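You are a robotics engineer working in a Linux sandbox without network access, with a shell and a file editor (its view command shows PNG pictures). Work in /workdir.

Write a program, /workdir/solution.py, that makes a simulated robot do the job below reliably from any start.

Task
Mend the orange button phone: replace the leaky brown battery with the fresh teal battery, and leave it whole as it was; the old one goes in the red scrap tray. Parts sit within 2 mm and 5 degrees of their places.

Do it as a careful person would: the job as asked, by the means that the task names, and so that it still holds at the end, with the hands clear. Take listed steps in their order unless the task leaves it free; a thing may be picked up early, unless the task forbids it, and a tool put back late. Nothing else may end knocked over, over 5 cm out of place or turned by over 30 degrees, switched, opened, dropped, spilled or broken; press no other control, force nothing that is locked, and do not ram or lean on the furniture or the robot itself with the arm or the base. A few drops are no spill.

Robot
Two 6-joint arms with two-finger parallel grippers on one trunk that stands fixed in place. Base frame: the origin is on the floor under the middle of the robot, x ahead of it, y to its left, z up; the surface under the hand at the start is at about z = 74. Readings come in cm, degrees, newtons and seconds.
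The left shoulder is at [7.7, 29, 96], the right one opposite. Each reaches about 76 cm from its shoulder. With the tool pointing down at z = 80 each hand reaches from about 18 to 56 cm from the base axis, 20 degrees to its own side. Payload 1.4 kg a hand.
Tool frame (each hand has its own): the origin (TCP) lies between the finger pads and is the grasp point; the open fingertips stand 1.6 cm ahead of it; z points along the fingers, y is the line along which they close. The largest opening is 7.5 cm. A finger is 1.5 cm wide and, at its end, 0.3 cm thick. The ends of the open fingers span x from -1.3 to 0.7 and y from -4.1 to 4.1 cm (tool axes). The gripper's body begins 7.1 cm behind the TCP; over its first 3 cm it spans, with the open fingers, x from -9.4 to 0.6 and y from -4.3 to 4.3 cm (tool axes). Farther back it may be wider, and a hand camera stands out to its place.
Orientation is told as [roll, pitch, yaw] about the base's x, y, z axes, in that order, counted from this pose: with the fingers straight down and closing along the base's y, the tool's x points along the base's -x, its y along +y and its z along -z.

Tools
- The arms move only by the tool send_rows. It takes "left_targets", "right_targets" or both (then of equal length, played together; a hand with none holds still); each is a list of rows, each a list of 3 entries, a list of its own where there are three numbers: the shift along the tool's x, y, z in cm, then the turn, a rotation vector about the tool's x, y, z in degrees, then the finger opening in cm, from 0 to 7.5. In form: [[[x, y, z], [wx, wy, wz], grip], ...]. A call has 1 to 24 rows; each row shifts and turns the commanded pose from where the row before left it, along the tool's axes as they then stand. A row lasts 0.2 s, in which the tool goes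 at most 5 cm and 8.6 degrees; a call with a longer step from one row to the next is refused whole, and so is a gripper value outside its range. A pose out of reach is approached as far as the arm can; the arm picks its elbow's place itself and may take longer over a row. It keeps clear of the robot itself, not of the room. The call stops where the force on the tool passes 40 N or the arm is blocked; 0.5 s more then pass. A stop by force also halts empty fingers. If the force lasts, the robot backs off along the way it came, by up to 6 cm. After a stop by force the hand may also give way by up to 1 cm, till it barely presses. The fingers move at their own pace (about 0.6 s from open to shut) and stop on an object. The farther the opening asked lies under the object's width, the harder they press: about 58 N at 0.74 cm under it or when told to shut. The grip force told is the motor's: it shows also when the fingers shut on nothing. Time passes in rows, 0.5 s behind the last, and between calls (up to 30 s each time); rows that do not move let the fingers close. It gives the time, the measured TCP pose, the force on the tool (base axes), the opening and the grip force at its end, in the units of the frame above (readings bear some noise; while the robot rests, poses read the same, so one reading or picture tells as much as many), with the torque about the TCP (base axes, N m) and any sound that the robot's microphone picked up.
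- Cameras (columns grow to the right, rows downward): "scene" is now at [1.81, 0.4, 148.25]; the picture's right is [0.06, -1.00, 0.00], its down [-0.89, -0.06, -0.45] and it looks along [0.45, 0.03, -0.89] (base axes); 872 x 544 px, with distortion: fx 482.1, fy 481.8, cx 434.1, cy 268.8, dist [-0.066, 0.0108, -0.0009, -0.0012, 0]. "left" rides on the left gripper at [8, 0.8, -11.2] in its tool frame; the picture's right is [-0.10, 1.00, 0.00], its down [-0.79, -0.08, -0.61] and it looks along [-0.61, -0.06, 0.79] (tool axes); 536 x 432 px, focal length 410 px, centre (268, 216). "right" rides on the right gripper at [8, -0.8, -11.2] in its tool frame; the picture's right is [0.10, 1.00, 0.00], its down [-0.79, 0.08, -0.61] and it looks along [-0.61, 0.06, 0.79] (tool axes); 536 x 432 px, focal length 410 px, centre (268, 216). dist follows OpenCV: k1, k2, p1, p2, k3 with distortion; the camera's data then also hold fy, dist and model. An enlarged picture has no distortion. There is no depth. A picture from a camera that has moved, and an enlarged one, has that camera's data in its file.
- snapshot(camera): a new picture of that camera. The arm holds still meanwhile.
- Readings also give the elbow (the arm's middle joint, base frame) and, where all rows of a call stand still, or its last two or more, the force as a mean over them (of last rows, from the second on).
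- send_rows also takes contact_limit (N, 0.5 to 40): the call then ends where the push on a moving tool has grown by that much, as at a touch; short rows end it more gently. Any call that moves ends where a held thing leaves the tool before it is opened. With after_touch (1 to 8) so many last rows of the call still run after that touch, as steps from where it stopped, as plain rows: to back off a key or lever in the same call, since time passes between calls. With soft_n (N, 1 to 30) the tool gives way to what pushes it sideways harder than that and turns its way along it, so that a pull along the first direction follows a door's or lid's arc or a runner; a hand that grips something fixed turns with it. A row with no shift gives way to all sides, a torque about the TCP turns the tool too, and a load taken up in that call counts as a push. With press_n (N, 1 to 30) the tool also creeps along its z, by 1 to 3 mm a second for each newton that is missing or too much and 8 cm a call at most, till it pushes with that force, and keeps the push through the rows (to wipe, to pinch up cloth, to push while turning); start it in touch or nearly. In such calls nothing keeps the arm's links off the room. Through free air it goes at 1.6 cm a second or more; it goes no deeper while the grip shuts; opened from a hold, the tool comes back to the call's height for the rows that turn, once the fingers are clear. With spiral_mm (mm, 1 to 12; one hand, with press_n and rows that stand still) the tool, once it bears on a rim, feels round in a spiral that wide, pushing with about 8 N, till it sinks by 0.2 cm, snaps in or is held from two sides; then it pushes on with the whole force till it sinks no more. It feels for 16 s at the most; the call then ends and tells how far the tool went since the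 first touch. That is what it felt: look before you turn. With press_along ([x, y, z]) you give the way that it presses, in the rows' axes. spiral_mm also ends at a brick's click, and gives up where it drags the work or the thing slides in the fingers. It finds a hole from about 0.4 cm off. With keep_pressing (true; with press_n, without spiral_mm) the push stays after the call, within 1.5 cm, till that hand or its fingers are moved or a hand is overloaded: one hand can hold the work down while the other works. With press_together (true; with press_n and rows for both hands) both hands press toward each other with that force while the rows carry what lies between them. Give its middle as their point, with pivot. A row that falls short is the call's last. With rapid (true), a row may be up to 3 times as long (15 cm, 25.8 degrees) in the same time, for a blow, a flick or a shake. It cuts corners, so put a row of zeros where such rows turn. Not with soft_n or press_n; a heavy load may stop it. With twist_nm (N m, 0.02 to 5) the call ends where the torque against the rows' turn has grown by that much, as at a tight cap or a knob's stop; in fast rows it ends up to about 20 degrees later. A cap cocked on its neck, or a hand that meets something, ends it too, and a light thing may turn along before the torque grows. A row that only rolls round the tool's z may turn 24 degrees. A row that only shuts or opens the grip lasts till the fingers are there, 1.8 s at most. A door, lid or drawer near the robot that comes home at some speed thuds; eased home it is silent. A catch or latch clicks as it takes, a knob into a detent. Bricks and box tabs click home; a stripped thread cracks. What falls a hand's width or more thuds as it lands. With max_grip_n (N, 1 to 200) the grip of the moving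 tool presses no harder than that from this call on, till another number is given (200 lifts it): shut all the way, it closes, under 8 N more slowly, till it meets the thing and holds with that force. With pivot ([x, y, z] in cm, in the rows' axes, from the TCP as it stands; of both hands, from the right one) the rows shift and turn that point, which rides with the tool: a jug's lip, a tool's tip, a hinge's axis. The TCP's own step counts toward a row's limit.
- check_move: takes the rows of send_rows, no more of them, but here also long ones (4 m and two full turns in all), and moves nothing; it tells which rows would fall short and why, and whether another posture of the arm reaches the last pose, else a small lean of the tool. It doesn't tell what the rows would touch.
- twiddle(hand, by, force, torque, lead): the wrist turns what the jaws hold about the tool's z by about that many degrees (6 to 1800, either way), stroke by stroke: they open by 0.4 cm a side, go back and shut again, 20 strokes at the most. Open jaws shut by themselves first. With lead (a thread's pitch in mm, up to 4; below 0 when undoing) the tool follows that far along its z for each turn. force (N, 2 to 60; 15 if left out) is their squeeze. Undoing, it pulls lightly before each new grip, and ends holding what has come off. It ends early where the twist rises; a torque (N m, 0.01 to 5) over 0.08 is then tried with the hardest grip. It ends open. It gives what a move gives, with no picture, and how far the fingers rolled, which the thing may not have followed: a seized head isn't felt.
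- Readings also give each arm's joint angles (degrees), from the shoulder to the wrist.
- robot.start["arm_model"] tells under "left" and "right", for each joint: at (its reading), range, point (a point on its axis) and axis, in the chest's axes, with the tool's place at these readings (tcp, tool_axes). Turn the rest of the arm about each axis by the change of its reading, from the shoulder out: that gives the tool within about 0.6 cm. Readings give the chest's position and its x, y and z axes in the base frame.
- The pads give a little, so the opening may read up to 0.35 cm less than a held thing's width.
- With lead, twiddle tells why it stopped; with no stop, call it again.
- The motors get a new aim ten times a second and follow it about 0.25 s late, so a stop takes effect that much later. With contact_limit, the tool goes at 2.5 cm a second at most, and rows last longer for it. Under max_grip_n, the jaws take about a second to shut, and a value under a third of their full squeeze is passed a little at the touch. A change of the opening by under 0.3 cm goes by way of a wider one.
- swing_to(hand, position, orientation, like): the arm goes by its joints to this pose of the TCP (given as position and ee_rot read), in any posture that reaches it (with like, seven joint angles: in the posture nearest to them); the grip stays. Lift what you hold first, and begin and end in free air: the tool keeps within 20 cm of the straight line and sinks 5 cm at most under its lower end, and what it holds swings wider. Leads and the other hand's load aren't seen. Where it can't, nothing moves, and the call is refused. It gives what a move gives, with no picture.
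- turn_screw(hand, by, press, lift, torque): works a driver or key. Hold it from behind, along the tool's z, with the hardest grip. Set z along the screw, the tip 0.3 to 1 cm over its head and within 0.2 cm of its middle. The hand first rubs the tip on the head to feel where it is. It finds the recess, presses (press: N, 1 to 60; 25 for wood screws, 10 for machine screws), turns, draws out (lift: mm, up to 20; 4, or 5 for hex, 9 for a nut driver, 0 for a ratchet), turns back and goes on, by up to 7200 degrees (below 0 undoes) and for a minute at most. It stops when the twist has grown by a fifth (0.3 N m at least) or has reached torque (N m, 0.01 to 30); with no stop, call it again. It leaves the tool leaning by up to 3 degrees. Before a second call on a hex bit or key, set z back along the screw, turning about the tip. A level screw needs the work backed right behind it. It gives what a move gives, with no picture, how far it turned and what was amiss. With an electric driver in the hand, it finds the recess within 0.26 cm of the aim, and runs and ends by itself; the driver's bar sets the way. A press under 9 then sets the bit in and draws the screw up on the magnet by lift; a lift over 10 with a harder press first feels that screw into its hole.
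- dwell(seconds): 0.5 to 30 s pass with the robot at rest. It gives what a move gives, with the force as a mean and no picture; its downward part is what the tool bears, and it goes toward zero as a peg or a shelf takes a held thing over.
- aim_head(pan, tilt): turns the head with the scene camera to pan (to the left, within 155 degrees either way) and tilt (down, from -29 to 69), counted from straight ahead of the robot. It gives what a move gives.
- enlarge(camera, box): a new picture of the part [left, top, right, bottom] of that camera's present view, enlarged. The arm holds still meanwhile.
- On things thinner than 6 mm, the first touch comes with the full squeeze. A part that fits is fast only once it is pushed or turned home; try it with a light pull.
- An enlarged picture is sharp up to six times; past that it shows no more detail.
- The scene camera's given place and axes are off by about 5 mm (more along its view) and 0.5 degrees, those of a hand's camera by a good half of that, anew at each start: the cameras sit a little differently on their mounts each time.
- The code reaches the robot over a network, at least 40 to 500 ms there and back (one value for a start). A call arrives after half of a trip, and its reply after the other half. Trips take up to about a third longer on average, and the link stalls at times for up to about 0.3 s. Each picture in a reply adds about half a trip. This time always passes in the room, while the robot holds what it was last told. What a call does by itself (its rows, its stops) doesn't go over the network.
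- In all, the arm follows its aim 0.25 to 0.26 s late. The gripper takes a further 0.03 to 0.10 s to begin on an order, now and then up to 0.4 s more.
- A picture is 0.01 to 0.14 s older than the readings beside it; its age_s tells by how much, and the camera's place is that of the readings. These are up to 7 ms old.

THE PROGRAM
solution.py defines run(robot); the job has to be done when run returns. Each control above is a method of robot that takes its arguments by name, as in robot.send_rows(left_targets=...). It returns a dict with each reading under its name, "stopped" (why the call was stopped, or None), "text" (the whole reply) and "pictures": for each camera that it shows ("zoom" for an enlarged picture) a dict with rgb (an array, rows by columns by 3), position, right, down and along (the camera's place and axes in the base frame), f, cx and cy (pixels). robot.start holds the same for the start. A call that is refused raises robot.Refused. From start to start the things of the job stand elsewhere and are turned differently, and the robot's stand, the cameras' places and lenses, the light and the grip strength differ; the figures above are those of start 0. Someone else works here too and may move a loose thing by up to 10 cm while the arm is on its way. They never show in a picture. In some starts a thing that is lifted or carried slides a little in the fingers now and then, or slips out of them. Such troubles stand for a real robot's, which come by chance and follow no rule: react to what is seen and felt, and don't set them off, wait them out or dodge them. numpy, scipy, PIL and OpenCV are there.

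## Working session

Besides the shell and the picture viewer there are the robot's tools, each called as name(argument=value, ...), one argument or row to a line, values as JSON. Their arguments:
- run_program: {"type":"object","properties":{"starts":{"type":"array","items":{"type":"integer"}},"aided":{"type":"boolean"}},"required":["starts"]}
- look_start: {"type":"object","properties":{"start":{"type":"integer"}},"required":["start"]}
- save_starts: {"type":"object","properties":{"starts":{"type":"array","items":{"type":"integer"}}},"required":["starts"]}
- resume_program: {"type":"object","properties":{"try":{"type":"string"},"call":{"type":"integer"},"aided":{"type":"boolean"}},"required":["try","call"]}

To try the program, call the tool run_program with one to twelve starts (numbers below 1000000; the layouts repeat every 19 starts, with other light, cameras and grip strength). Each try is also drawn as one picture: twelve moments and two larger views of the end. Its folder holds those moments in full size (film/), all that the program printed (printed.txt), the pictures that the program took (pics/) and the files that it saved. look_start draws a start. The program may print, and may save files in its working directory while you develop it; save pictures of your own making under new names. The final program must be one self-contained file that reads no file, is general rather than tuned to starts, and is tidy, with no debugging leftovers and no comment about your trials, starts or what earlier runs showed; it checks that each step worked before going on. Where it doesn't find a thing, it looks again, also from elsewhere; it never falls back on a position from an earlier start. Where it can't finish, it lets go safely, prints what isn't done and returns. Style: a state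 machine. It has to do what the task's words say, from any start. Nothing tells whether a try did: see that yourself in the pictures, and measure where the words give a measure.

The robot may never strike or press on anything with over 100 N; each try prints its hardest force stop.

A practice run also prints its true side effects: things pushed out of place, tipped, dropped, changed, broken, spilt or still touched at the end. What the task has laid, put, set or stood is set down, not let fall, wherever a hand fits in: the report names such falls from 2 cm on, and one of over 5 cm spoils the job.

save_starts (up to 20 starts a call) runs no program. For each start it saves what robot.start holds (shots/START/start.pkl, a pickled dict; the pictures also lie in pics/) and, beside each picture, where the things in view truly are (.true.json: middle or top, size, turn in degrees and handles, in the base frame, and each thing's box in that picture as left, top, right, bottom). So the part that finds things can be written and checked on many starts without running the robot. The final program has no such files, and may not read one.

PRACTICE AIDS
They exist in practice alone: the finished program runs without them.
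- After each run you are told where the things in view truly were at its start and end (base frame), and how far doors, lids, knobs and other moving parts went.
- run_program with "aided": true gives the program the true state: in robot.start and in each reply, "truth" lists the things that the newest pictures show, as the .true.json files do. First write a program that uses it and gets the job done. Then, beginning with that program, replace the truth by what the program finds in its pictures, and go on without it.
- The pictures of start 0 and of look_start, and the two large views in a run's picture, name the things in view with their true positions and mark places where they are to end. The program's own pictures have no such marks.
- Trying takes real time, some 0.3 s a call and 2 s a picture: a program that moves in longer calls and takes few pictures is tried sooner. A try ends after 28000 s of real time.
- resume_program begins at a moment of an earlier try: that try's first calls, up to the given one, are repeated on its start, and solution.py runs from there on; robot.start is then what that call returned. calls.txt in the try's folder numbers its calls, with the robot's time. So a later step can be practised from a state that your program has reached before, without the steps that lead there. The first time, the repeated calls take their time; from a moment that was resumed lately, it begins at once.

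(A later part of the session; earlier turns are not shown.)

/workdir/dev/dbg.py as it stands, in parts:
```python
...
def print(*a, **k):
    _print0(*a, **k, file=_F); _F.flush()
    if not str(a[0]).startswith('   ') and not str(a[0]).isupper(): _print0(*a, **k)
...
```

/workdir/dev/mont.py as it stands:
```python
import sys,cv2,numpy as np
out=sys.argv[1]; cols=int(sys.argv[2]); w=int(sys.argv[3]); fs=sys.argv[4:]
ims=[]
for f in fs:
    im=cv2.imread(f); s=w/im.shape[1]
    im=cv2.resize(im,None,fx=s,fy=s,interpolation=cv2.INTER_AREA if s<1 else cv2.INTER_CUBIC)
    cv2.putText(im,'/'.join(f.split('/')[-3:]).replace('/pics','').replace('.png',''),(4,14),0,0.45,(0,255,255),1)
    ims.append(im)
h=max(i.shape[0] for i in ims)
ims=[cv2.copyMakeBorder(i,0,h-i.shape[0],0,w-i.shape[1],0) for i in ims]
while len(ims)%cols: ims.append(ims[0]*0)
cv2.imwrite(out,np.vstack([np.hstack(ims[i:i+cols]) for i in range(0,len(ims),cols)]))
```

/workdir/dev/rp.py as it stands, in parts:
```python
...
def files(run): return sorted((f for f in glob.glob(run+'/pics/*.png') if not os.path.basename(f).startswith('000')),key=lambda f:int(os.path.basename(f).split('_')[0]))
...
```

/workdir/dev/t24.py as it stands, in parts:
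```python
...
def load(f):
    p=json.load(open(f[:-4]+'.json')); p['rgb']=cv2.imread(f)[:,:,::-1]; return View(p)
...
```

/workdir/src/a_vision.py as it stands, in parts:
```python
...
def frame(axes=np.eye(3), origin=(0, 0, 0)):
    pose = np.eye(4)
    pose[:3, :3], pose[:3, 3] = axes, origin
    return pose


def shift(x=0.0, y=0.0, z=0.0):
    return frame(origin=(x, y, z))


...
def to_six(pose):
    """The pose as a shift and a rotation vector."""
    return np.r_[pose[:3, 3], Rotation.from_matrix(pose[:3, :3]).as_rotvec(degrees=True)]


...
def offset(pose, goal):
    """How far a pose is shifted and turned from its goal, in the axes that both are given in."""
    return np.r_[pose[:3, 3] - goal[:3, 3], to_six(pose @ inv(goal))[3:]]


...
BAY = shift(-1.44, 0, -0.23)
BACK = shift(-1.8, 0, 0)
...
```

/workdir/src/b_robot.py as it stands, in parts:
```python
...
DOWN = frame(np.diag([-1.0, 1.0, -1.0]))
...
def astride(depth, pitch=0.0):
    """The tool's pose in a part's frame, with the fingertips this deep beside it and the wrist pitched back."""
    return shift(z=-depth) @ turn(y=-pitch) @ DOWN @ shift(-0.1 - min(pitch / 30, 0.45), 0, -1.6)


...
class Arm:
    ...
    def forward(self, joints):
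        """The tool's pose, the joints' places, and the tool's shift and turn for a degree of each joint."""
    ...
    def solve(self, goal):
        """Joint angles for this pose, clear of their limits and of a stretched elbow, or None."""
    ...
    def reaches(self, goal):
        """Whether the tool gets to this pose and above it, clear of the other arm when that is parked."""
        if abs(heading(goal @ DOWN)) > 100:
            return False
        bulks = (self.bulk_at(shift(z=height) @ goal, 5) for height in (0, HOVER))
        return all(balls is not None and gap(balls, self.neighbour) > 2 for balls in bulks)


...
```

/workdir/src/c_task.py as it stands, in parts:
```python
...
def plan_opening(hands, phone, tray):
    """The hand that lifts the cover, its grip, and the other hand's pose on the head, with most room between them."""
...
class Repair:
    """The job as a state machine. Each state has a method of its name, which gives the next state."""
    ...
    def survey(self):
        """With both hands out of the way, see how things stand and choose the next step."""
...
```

```bash
cd /workdir; cat > dev/t27.py <<'E'
exec(open('/workdir/dev/rp.py').read())
class R: pass
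d=pickle.load(open('runs/023_start24/survey.pkl','rb')); r=R(); r.start=d['start']; J=Repair(r)
a=J.hands[1].arm; print(a.limits.T, a.moving)
def P(p,e): return frame(Rotation.from_euler('xyz',e,degrees=True).as_matrix(),p)@DOWN
for p,e in (([42.22,-3.51,82.48],[.1,.5,19.4]),([41.75,-3.96,77.44],[2.4,2.4,19.9]),([42.02,-4.12,78.09],[2.6,2.2,19]),([42.99,-4.8,79.4],[0,.6,19.1]),([43.65,-5.05,80.81],[-2.6,-1.3,19])):
    goal=P(p,e); joints=a.start
    for _ in range(40):
        pose,_,sl=a.forward(joints); er=offset(goal,pose); st=np.linalg.solve(sl.T@sl+1e-4*np.eye(6),sl.T@er); joints=joints+st*min(1,25/abs(st).max())
    print(joints)
E
python3 dev/t27.py; sed -n '/^TAKE_PART/,/^SCRAP_OLD/p' runs/028_start43/log.txt | grep -v -e has_moved | cut -c1-170 | sed -n '4,22p;44,75p'; grep -B3 -A3 "out of reach" runs/028_start48/log.txt | cut -c1-200
```

```text
[[-148.  -88.    2.  -88.    2. -118.]
 [ 173.  118.  175.   88.  178.  118.]] [0, 1, 3, 4, 5, 6]
[38.32 67.93 34.58 77.83 89.63 57.74]
[38.87 75.89 30.59 76.81 89.19 58.72]
[38.97 80.22 20.31 82.83 89.52 57.93]
[38.86 81.75 13.83 84.73 89.49 57.99]
[38.7  72.88 28.31 75.92 89.71 57.7 ]
    #56 share brown 0.83
      L t191 move<go<hover n18 by [ -4.12 -41.68  14.87  -0.65   0.89   1.09] -> [42.22, -3.51, 82.48] [0.1, 0.5, 19.4] F [-4.7, 3.9, -0.6] w 5.85  
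    #57 follow old battery q1.00 [41.62 -3.73 75.37  2.01  2.97 20.13] seek<hover<take_part
      L t194 move<nudge<align n9 by [ 0.33 -0.32  4.61 -2.02  2.19 -0.73] -> [41.75, -3.96, 77.44] [2.4, 2.4, 19.9] F [0.3, 1.2, 0.1] w 4.62  
        TRUE orange button phone [43.5, -4.3, 75.3] 18.0 0 [74.6, 76.1]
        TRUE leaky brown battery [42.1, -4.7, 75.6] 18.0 0 [75.3, 75.8]
    #58 follow old battery q0.40 [42.09 -4.37 75.35  1.99  3.06 19.63] track<align<straddle
    #58 follow old battery q1.00 [42.31 -4.36 76.09  1.52  2.   19.22] seek<track<align
   ERR [-0.54  0.61 -1.09  0.55  0.72  0.62] align<straddle<take_part
      L t196 move<nudge<align n4 by [-0.55 -0.47 -1.09  0.24 -0.85  0.88] -> [42.09, -4.16, 78.2] [2.4, 2.1, 19.0] F [2.0, -1.4, -1.8] w 4.36  
    #59 follow old battery q1.00 [42.42 -4.45 76.17  1.41  1.99 19.08] track<align<straddle
   ERR [-0.38  0.44 -0.39  0.69  0.38 -0.13] align<straddle<take_part
      L t197 move<nudge<align n4 by [-0.48 -0.39 -0.42  0.84 -0.13 -0.31] -> [42.02, -4.12, 78.09] [2.6, 2.2, 19.0] F [1.8, 0.0, 0.0] w 4.36  ["left hand out of reach, ap
    #60 follow old battery q1.00 [42.39 -4.44 76.13  1.36  2.04 19.07] track<align<straddle
   ERR [-0.4   0.48 -0.46  0.93  0.42 -0.11] align<straddle<take_part
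      L t198 move<nudge<align n4 by [-0.4  -0.47 -0.47  0.93 -0.42 -0.07] -> [42.99, -4.8, 79.4] [0.0, 0.6, 19.1] F [-1.2, 1.8, 0.6] w 4.36  
        TRUE orange button phone [43.4, -4.3, 75.3] 18.0 0 [74.6, 76.1]
        TRUE leaky brown battery [42.0, -4.7, 75.6] 18.0 0 [75.3, 75.9]
        TRUE leaky brown battery [42.0, -4.7, 75.6] 18.0 0 [75.3, 75.8]
    #64 spot open phone [(0.67, array([42.75, -3.  , 15.  ]))]
    #66 recognise open phone q0.96 [43.18 -3.16 76.35  0.77 -0.52 17.72] find<locate<survey
    #66 share orange 0.88
TAKE_PART
    #67 spot old battery [(0.71, array([42. , -3.5, 15. ])), (0.67, array([52.5, 41. , 20. ])), (0.66, array([57.75, 41.75,  0.  ])), (0.59, array([43.75, 33.5 , 35.  ]))
    #68 recognise old battery q1.00 [41.91 -3.58 75.84  0.78 -0.69 17.83] find<locate<take_part
    #68 share brown 0.83
      L t225 move<go<hover n18 by [ -4.81 -40.85  14.85  -1.13   0.87   2.03] -> [42.05, -3.49, 83.11] [-0.5, 0.7, 18.1] F [-4.0, 3.8, -0.1] w 5.85  
    #69 follow old battery q1.00 [41.53 -3.74 75.5   1.47  2.15 18.67] seek<hover<take_part
      L t228 move<nudge<align n10 by [ 0.28 -0.2   5.22 -2.28  1.18 -0.59] -> [41.9, -3.49, 77.85] [2.0, 1.9, 18.4] F [-4.7, 3.5, 0.2] w 4.93  
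    #70 follow old battery q0.38 [41.99 -4.27 75.52  1.48  2.18 18.84] track<align<straddle
    #70 follow old battery q1.00 [42.28 -4.2  76.03  1.4   1.96 18.75] seek<track<align
   ERR [-0.28  0.85 -0.61  0.32  0.19 -0.39] align<straddle<take_part
      L t231 move<nudge<align n4 by [-0.3  -0.86 -0.71  0.29 -0.23 -0.39] -> [42.62, -4.36, 78.6] [1.3, 1.4, 18.7] F [-1.7, 1.7, 1.3] w 4.38  
    #71 follow old battery q1.00 [42.38 -4.43 76.41  1.24  1.51 18.59] track<align<straddle
   ERR [ 0.1   0.04 -0.2  -0.16  0.12  0.09] align<straddle<take_part
      L t233 move<nudge<align n3 by [-0.02 -0.17  0.51  0.34 -0.37  0.07] -> [42.58, -4.43, 77.61] [1.5, 1.5, 18.8] F [1.5, -0.3, 1.4] w 4.38  
        TRUE leaky brown battery [42.0, -4.7, 75.6] 18.0 1 [75.3, 75.9]
    #72 follow old battery q0.99 [41.86 -4.09 76.13  0.99  1.79 18.67] track<align<straddle
   ERR [ 0.43 -0.52  0.21  0.23 -0.1   0.12] align<straddle<take_part
      L t234 move<nudge<align n4 by [0.5  0.5  0.14 0.38 0.33 0.34] -> [41.92, -4.07, 77.76] [1.0, 1.4, 18.7] F [-3.9, 4.2, 1.0] w 4.38  
        TRUE orange button phone [43.2, -4.0, 75.3] 16.0 0 [74.6, 76.1]
        TRUE leaky brown battery [41.7, -4.4, 75.6] 16.0 0 [75.3, 75.8]
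    #73 follow old battery q0.99 [42.41 -4.35 76.48  0.85  1.32 17.69] track<align<straddle
   ERR [-0.51  0.44 -0.03 -0.06  0.24  1.  ] align<straddle<take_part
      L t236 move<nudge<align n4 by [-0.66 -0.19  0.37 -0.65 -0.11  0.77] -> [42.63, -4.45, 77.91] [0.7, 0.9, 17.9] F [1.8, -0.8, 0.4] w 4.38  
    #74 follow old battery q1.00 [42.   -3.97 76.09  0.86  1.71 17.49] track<align<straddle
   ERR [ 0.31 -0.61  0.55 -0.41 -0.65  0.4 ] align<straddle<take_part
      L t237 move<nudge<align n3 by [0.29 0.44 0.14 0.25 0.6  0.41] -> [42.05, -3.97, 77.35] [1.2, 1.7, 17.7] F [-2.3, 1.9, -1.4] w 4.38  
        TRUE orange button phone [42.9, -3.9, 75.3] 16.0 0 [74.6, 76.1]
        TRUE leaky brown battery [41.5, -4.3, 75.6] 16.0 0 [75.3, 75.8]
    #75 follow old battery q1.00 [41.8  -3.8  76.09  0.89  2.02 17.45] track<align<straddle
    #13 follow closed phone q0.97 [ 39.62 -20.    77.05  -2.27  -0.04   8.32] track<align<lift_cover
   ERR [ 0.05 -0.03 -0.07  0.09  0.07 -0.2 ] has_moved<still<align
   ERR [ 0.06  0.18 -0.06  0.08  0.24  0.11] align<lift_cover<step
      L t43 press<lift_cover<step n12 by [0. 0. 0. 0. 0. 0.] -> [43.33, -18.21, 77.82] [-60.9, 5.9, -12.6] F [0.3, 0.4, 4.2] w 0.0  ['left hand out of reach, approached as far as the arm can: row 10 (
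        TRUE orange battery cover [37.9, -19.7, 75.7] 9.0 0 [75.3, 76.1]
      R t46 move<lift_cover<step n11 by [-1.72  0.09 -2.7  -0.11 -0.61  0.05] -> [38.08, -19.49, 79.78] [0.7, -27.4, 7.5] F [-0.2, 0.2, -0.6] w 4.68  ['heard: pop']
        TRUE orange button phone [39.5, -19.5, 75.3] 9.0 0 [74.6, 76.1]
```

```bash
cd /workdir; python3 - <<'E'
exec(open('/workdir/dev/rp.py').read())
fs=files('runs/028_start43')
os.system('python3 dev/mont.py v/m.jpg 3 536 '+' '.join(fs[56:62]))
E
ls runs/028_start43/film
```

```text
00_0s.png
01_32s.png
02_54s.png
03_91s.png
04_111s.png
05_160s.png
06_185s.png
07_231s.png
08_271s.png
09_320s.png
10_376s.png
11_384s.png
```

View /workdir/v/m.jpg

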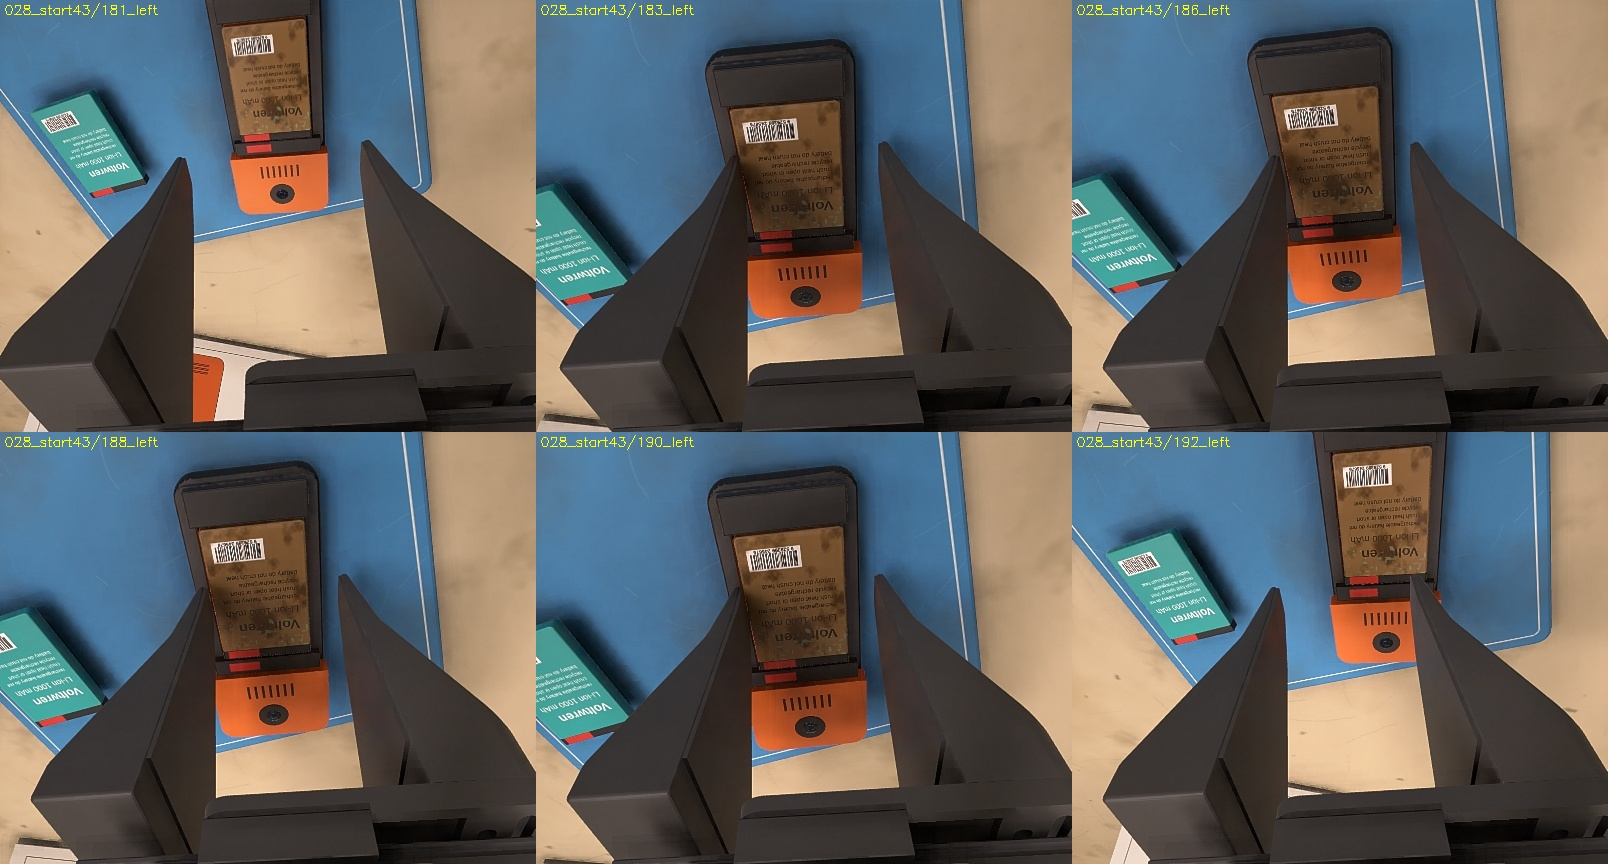

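```bash
cd /workdir; cat > dev/t28.py <<'E'
exec(open('/workdir/dev/rp.py').read())
fs=sorted(glob.glob('runs/02[34]_start*/survey.pkl'),key=lambda f:int(f.split('start')[1].split('/')[0]))
class R: pass
def bend(h,g): return '%3d'%h.arm.solve(g)[2] if h.arm.reaches(g) else '  .'
print('L   bay: R(0,12,25) L(0,12,25) | fresh R, L | tray R, L | open: lifter holder')
for f in fs:
    d=pickle.load(open(f,'rb')); r=R(); r.start=d['start']; J=Repair(r); ph=d['closed phone']; tr=d['scrap tray']
    o=['%2d'%(int(f.split('start')[1].split('/')[0])%19)]
    for pose in (ph@BAY,d['fresh battery'],shift(*tr[:2,3],75)):
        for h in J.hands: o+=[''.join(bend(h,pose@astride(.3,p))+' ' for p in (0,12,25)),',']
        o+=['|']
    l,g,t=plan_opening(J.hands,ph,tr); o+=[l.name[0],round(to_six(g@DOWN)[4]),bend(l,ph@BACK@g),bend(l.other,ph@t)]
    print(*o)
E
python3 dev/t28.py
```

```text
L   bay: R(0,12,25) L(0,12,25) | fresh R, L | tray R, L | open: lifter holder
 0  96 101 105  ,  57  80 100  , | 103 111 119  ,   .   .  67  , |   .   .   .  , 120 133 147  , | l -28 105  80
 1  93  97 100  ,  58  81 101  , | 104 115 125  ,   .   .  43  , |   .   .   .  , 129   .   .  , | l -28 106  81
 2  69  80  90  ,  42  70  92  , |  68  86 103  ,   .   .   .  , |   .   .   .  ,   .   .  69  , | l -28  97  52
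 3 100 114 130  ,   .   .  52  , |  98 113 129  ,   .   .   .  , |   .   .   .  , 102 116 131  , | r -35 141  72
 4  99 102 102  ,  41  71  94  , | 106 116 127  ,   .   .   .  , |   .   .   .  ,  80  98 115  , | l -28  99  93
 5  70  89 107  ,  47  61  73  , |  59  82 102  ,   .   .   .  , |   .   .   .  ,  70  90 109  , | r -28 112  35
 6  87 104 121  ,   .   .  44  , |  61  83 104  ,   .   .   .  , |  42  62  77  , 105 117 130  , | r -35 133  71
 7   .  63  83  ,   .   .  56  , |  74  88 102  ,   .   .   .  , |   .   .   .  ,   .   .  66  , | l -35  76  67
 8 127 132 136  ,   .  45  75  , | 132 142 153  ,   .   .   .  , |  82   .   .  , 113   .   .  , | l -28  81 103
 9  80  95 109  ,  73  86  98  , |  62  83 103  ,   .   .  45  , |   .   .   .  , 138   .   .  , | r -35 119  75
10 105 119 134  ,   .   .   .  , |  70  89 108  ,   .   .   .  , |  44  66  83  ,  80  95 110  , | r -35 146  39
11  87  97 107  ,   .  50  78  , |  94 107 120  ,   .   .   .  , |   .   .   .  ,  92 107 123  , | l -28  83  66
12 109 123 137  ,  68  71  73  , | 103 117 132  ,   .   .   .  , |   .  58  73  , 107 119 132  , | r -28 141  62
13   .   .  70  ,  82  95 108  , |  40  67  88  ,   .  55  77  , |   .   .   .  , 142   .   .  , | r -35  86  74
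14 117 129 142  ,   .   .  53  , | 107 120 135  ,   .   .   .  , |   .  60  76  , 101 113 127  , | l -28  56  77
15  80  92 104  ,   .  67  87  , |  96 109 122  ,   .   .   .  , |   .   .   .  , 126 138   .  , | l -28  92  47
16  96 102 107  ,  51  76  96  , |  93 106 119  ,   .   .   .  , |   .   .   .  ,  74  92 110  , | l -28 101  74
17  95 102 109  ,  61  81 100  , | 101 109 117  ,   .   .  61  , |   .   .  43  , 111 124 137  , | l -28 104  65
18  95 109 124  ,   .   .   .  , |  97 111 125  ,   .   .   .  , |   .   .   .  , 106 119 133  , | l -35  47  62
```

```bash
cd /workdir; for r in 028_start49 027_start38 027_start41; do echo == $r; sed -n '/^SEAT_COVER/,/^SURVEY/p' runs/$r/log.txt | grep -e 'ERR.*\(seat<\|cover_error\)' -e nudge | grep -v has_moved | sed 's/move<nudge<//; s/seat<seat_cover<step//; s/cover_error<fasten_cover<step//' | awk '/ERR/{printf "%s ", $0; next} {print $1,$5,$6,$7,$8,$9,$10,$11,$12,$13,$14,$15,$16,$17,$18,$19,$20,$21,$22,$23,$24,$25}' | cut -c1-175; done
```

```text
== 028_start49
   ERR [-0.72  0.13  2.37  0.26 -2.2  -0.85]  R by [-0.86 -0.16 1.23 0.15 2.42 -0.88] -> [40.14, -7.16, 78.3] [1.7, 3.0, -27.1] F [-2.1, 0.0, -0.1] w 4.76 
   ERR [-0.24  0.06  1.15 -0.14 -0.73  0.37]  R by [-0.24 0.02 0.36 -0.33 0.62 0.35] -> [40.33, -7.2, 77.83] [1.8, 3.9, -27.1] F [-1.7, 0.0, -0.7] w 4.76 
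   ERR [-0.06  0.14  0.7  -0.02 -0.04  0.35]  R by [ 0.02 -0.2 0.43 0.16 0.17 0.63] -> [40.37, -7.26, 77.55] [1.7, 4.0, -27.6] F [-0.5, 0.4, -1.3] w 4.76
   ERR [-0.    0.1   0.41 -0.14 -0.04 -0.08]  R by [-0.02 -0.09 0.35 -0.1 0.03 -0.32] -> [40.38, -7.38, 77.26] [2.1, 4.2, -27.5] F [0.4, 0.6, 0.1] w 4.76 
   ERR [ 0.26  0.02  0.1   0.21  0.16 -0.14]  R by [ 0.19 0.28 -1.45 -0.1 -0.73 -0.09] -> [40.22, -7.31, 78.14] [2.1, 4.0, -27.4] F [-0.2, -0.1, -0.7] w 4.76
   ERR [ 0.21  0.03  0.94  0.28 -0.07 -0.38]  R by [ 0.24 -0.26 0.84 0.72 0.41 -0.58] -> [40.07, -7.18, 77.98] [1.9, 3.9, -27.0] F [-1.1, 0.3, 0.5] w 4.76
   ERR [ 0.1   0.01  0.82  0.2  -0.12  0.13]  R by [0.05 0.01 0.35 0.13 0.09 0.36] -> [39.92, -7.2, 77.57] [1.5, 4.1, -27.1] F [-0.4, -0.3, 1.2] w 4.76 
   ERR [-0.05 -0.04  0.4  -0.18  0.08 -0.01]  R by [-0.06 0.03 0.35 -0.13 -0.05 -0.01] -> [39.94, -7.18, 77.22] [1.5, 4.1, -27.1] F [-0.1, -0.9, 1.2] w 4.76 
   ERR [-0.08 -0.03  0.19 -0.32 -2.67 -0.3 ]  R by [-0.12 0.04 -1.01 -0.51 2.87 -0.37] -> [39.97, -7.27, 77.99] [1.9, 6.6, -26.7] F [-0.4, -0.4, 0.3] w 4.76 
   ERR [-0.18  0.08  0.9   0.05  0.62  0.07]  R by [-0.19 -0.14 0.44 0.25 -0.82 0.31] -> [40.06, -7.31, 77.74] [1.7, 6.3, -27.0] F [-0.5, -0.2, 0.3] w 4.76 
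   ERR [-0.08  0.04  0.65 -0.14  0.63 -0.21]  R by [-0.01 0.21 -0.04 -0.61 -0.95 -0.45] -> [40.13, -7.26, 77.5] [2.1, 5.8, -26.9] F [0.4, 0.5, -0.8] w 4.76 
   ERR [-0.01  0.05  0.37  0.18  0.47 -0.07]  R by [ 0.04 -0.2 0.74 0.65 -0.12 0.02] -> [40.11, -7.22, 77.22] [2.2, 5.5, -26.9] F [-1.1, -0.4, 2.8] w 4.76
   ERR [ 0.01  0.03  0.19  0.04 -1.64 -0.34]  R by [-0.03 0.01 -1.02 -0.15 1.84 -0.37] -> [40.09, -7.42, 77.8] [1.5, 6.5, -26.4] F [-1.7, -1.3, 0.1] w 4.76 
   ERR [ 0.01 -0.03  0.74 -0.65 -0.07  0.27]  R by [-0. -0.03 0.44 -0.61 0.15 0.47] -> [40.26, -7.37, 77.53] [2.4, 6.9, -26.7] F [1.5, 1.1, 1.4] w 4.76 
   ERR [ 0.11  0.04  0.44  0.2   0.78 -0.08]  R by [ 0.05 0.16 -0.01 -0.05 -1.34 -0.33] -> [40.1, -7.27, 77.32] [2.5, 6.1, -26.5] F [1.2, 0.6, 0.9] w 4.76
   ERR [ 0.23 -0.04  0.18  0.38  0.62 -0.32]  R by [ 0.22 0.11 -0.99 0.38 -0.65 -0.3 ] -> [40.0, -7.33, 77.99] [2.1, 5.6, -26.5] F [0.5, 0.0, 0.0] w
   ERR [ 0.2  -0.1   0.8   0.06  1.07 -0.13]  R by [ 0.15 0.01 0.45 0.09 -1.05 -0.1 ] -> [39.81, -7.13, 77.7] [1.8, 4.6, -26.5] F [1.2, -0.1, -0.4] w
   ERR [-0.04 -0.06  0.49 -0.18  0.22  0.04]  R by [ 0.03 -0.12 0.74 0.3 0.11 0.06] -> [39.78, -7.14, 77.44] [1.7, 4.2, -26.3] F [-0.9, -0.7, 0.1] w 4.76
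   ERR [-0.04 -0.05  0.25 -0.25 -0.15  0.24]  R by [-0.12 0. 0.32 -0.45 0.36 0.37] -> [39.99, -7.09, 77.21] [2.5, 4.0, -26.6] F [1.1, 0.2, 2.1] w 4.76 
   ERR [ 0.2   0.04  0.02  0.42 -0.43 -0.13]     ERR [-0.05  0.04  0.02  0.33 -0.37 -0.13]  R by [-0.08 0.01 -0.01 0.27 0.36 -0.33] -> [39.95, -7.08, 77.23] [1.8, 4.7, -26.4] 
   ERR [-0.05  0.05  0.06 -0.27  0.36 -0.12]  R by [-0.15 0.02 -0.18 -0.51 -0.92 -0.15] -> [40.04, -7.14, 77.18] [2.2, 4.3, -26.3] F [0.8, -0.1, 0.9] w 4.76 ['heard:
== 027_start38
   ERR [-1.09 -0.1   2.4  -0.14 -2.6  -1.1 ]  R by [-1.22 0.16 1.3 -0.41 2.81 -1.15] -> [35.47, -5.4, 78.14] [-1.7, 3.7, -34.5] F [-0.5, -0.9, 0.1] w 4.77 
   ERR [-0.24 -0.2   1.06 -0.28  0.35  0.81]  R by [-0.32 0.18 -0.02 -0.19 -0.6 1.06] -> [35.91, -5.28, 78.14] [-1.4, 3.4, -35.2] F [-1.0, -0.6, -0.7] w 4.77 
   ERR [0.08 0.14 1.07 0.12 0.02 0.18]  R by [ 0.25 -0.2 0.44 0.31 0.07 -0.08] -> [35.79, -5.23, 77.77] [-1.2, 3.3, -35.3] F [0.4, -0.6, 0.5] w 4.77
   ERR [ 0.03  0.07  0.72  0.39 -0.17  0.04]  R by [0.03 0.13 0.25 0.01 0.38 0.02] -> [35.7, -5.19, 77.51] [-1.5, 3.5, -35.4] F [-1.1, -0.5, 0.5] w 4.77 
   ERR [-0.01  0.05  0.42  0.05  0.01 -0.12]  R by [ 0.04 -0.2 0.43 0.26 0.08 -0.33] -> [35.73, -5.29, 77.2] [-1.6, 3.6, -35.2] F [0.5, -0.1, 1.2] w 4.77
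   ERR [-0.04 -0.01  0.19 -0.11 -1.94 -0.11]  R by [-0.22 0.2 -1.38 -0.7 1.71 0.08] -> [35.82, -5.32, 78.01] [-1.8, 5.3, -35.3] F [-0.3, -0.4, -0.8] w 4.77 
   ERR [ 0.01  0.05  0.92 -0.25  0.64 -0.16]  R by [ 0.08 -0.07 0.47 -0.12 -0.86 -0.08] -> [35.79, -5.36, 77.73] [-1.4, 4.7, -35.3] F [0.4, 0.9, -0.3] w 4.77
   ERR [ 0.09 -0.03  0.63  0.09  0.52 -0.13]  R by [ 0.09 -0.13 0.73 0.63 -0.29 -0.05] -> [35.69, -5.3, 77.44] [-1.5, 4.4, -35.2] F [-0.3, -0.6, 0.2] w 4.77
   ERR [ 0.05 -0.05  0.34  0.06  0.59  0.03]  R by [ 0.03 0.03 0.35 0.06 -0.59 0.02] -> [35.67, -5.26, 77.13] [-1.4, 3.8, -35.2] F [-0.8, -0.3, 2.0] w 4.77
   ERR [ 0.22  0.03  0.05  0.15 -0.14 -0.07]  R by [ 0.2 0.25 -1.54 -0.57 0.12 -0.08] -> [35.51, -5.21, 77.85] [-1.8, 4.0, -35.2] F [-0.3, 0.5, -0.1] w 4.77
   ERR [ 0.13  0.04  0.72 -0.23  0.36 -0.18]  R by [ 0.03 -0.12 0.46 -0.09 -0.6 -0.13] -> [35.64, -5.07, 77.73] [-1.4, 3.5, -35.2] F [1.1, -0.3, -0.6] w 4.77
   ERR [ 0.12  0.19  0.63  0.16 -0.12 -0.12]  R by [ 0.2 -0.2 -0.5 0.19 0.42 -0.33] -> [35.37, -5.14, 78.12] [-1.6, 3.5, -34.9] F [1.4, 0.6, -1.3] w 4.77
   ERR [-0.08  0.03  1.   -0.05 -0.16  0.04]  R by [-0.2 -0.13 0.72 0.3 0.26 0.27] -> [35.3, -5.31, 77.77] [-1.6, 3.6, -35.0] F [-0.3, -0.9, 0.4] w 4.77 
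   ERR [-0.13 -0.12  0.67 -0.03 -0.04  0.15]  R by [-0.16 0.23 0.27 -0.24 -0.06 0.09] -> [35.5, -5.16, 77.5] [-1.2, 3.6, -34.9] F [-0.1, -0.9, 0.1] w 4.77 
   ERR [-0.1   0.1   0.41  0.36 -0.    0.28]  R by [-0.16 -0.08 0.37 0.43 -0.31 0.55] -> [35.54, -5.27, 77.24] [-1.4, 3.4, -35.2] F [0.6, -0.2, -0.6] w 4.77 
   ERR [-0.01  0.04  0.2  -0.03 -1.31 -0.23]  R by [ 0.05 -0.02 0.33 -0.13 1.57 -0.43] -> [35.62, -5.32, 77.09] [-1.5, 4.3, -35.2] F [-0.6, -0.9, 1.5] w 4.77
   ERR [ 0.2   0.01  0.02 -0.21 -0.94 -0.21]  
== 027_start41
   ERR [-0.5   0.23  2.69  0.43 -0.92  0.21]  R by [-0.55 -0.47 1.85 0.81 1.16 0.13] -> [36.14, -11.31, 78.13] [3.2, -1.6, 12.0] F [-1.2, -0.8, 0.8] w 4.75 
   ERR [-0.18  0.29  0.97 -0.02  0.22  0.24]  R by [-0.13 -0.26 -0.36 -0.11 -0.48 0.23] -> [36.38, -11.52, 78.22] [3.2, -1.7, 11.5] F [0.3, -0.1, 0.6] w 4.75 
   ERR [-0.01  0.03  1.    0.06  0.22 -0.24]  R by [ 0.23 0.04 0.69 0.2 0.41 -0.36] -> [36.46, -11.47, 77.94] [3.0, -2.3, 11.8] F [0.1, 0.2, 0.6] w 4.75
   ERR [ 0.14 -0.06  0.74 -0.1  -0.47 -0.08]  R by [-0.04 0.17 0.28 -0.43 0.32 -0.06] -> [36.31, -11.53, 77.39] [3.0, -1.4, 11.9] F [-1.2, -0.8, -0.1] w 4.75 
   ERR [-0.05 -0.05  0.23 -0.12  0.33  0.07]  R by [ 0.13 0. 0.41 -0. -0.09 0.32] -> [36.42, -11.4, 77.31] [3.1, -1.8, 11.9] F [0.2, 0.6, -0.1] w 4.75
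   ERR [0.28 0.01 0.11 0.04 0.   0.04]  R by [ 0.13 -0. -1.33 0.19 -0.44 0.01] -> [36.13, -11.57, 77.96] [3.1, -1.8, 12.0] F [0.6, 0.0, -1.1] w 4.75
   ERR [ 0.25 -0.01  0.73  0.    0.07 -0.08]  R by [ 0.25 0.03 -0.37 0. -0.05 -0.06] -> [35.94, -11.62, 78.35] [3.1, -1.9, 12.0] F [0.4, 0.6, -0.8] w 4.75
   ERR [ 0.05 -0.05  1.12 -0.04 -0.03 -0.09]  R by [ 0.14 -0.01 0.69 0.08 0.38 -0.05] -> [35.82, -11.62, 78.08] [3.2, -2.0, 12.0] F [-0.4, -0.1, 0.4] w 4.75
   ERR [-0.12 -0.06  0.9  -0.08 -0.29  0.04]  R by [-0.22 0.16 0.28 -0.41 0.14 0.02] -> [35.74, -11.58, 77.6] [3.1, -1.5, 12.0] F [-1.6, -1.0, 0.3] w 4.75 
   ERR [-0.2  -0.02  0.44 -0.36  0.37  0.03]  R by [-0.02 -0.19 0.4 -0.29 -0.15 -0.01] -> [35.81, -11.63, 77.33] [3.3, -1.5, 11.8] F [-0.8, -0.9, -0.4] w 4.75 
   ERR [-0.15  0.03  0.17 -0.36  0.54  0.02]  R by [-0.1 -0.03 0.35 -0.37 -0.54 0.01] -> [35.99, -11.61, 77.17] [3.6, -1.8, 11.8] F [0.3, 0.4, 1.5] w 4.75 
   ERR [-0.02  0.03  0.01 -0.21  0.31  0.08]     ERR [-0.2   0.03  0.11 -0.42 -1.86 -0.19]  R by [-0.25 0.01 0.08 -0.42 1.83 -0.2 ] -> [36.29, -11.61, 77.27] [4.0, -0.9, 11.9]
   ERR [-0.03 -0.02  0.14 -0.2  -0.66 -0.12]  R by [-0.03 0.01 0.17 -0.18 0.66 -0.07] -> [36.36, -11.56, 77.22] [3.9, -0.4, 12.1] F [-0.5, -0.6, 2.2] w 4.75 
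   ERR [-0.02 -0.01  0.05 -0.2   0.41  0.01]  R by [-0.12 0.05 -0.15 -0.35 -0.93 -0.04] -> [36.37, -11.53, 77.19] [4.1, -0.5, 12.1] F [0.3, 0.6, 2.6] w 4.75 
   ERR [-0.01 -0.   -0.01 -0.    0.01 -0.03]  R by [ 0.18 -0.07 0.39 0.15 0.55 0.02] -> [36.39, -11.53, 77.13] [4.1, -0.6, 12.1] F [0.4, -0.5, 2.9] w 4.75
   ERR [-0.06 -0.   -0.   -0.03 -0.39 -0.04]  
```

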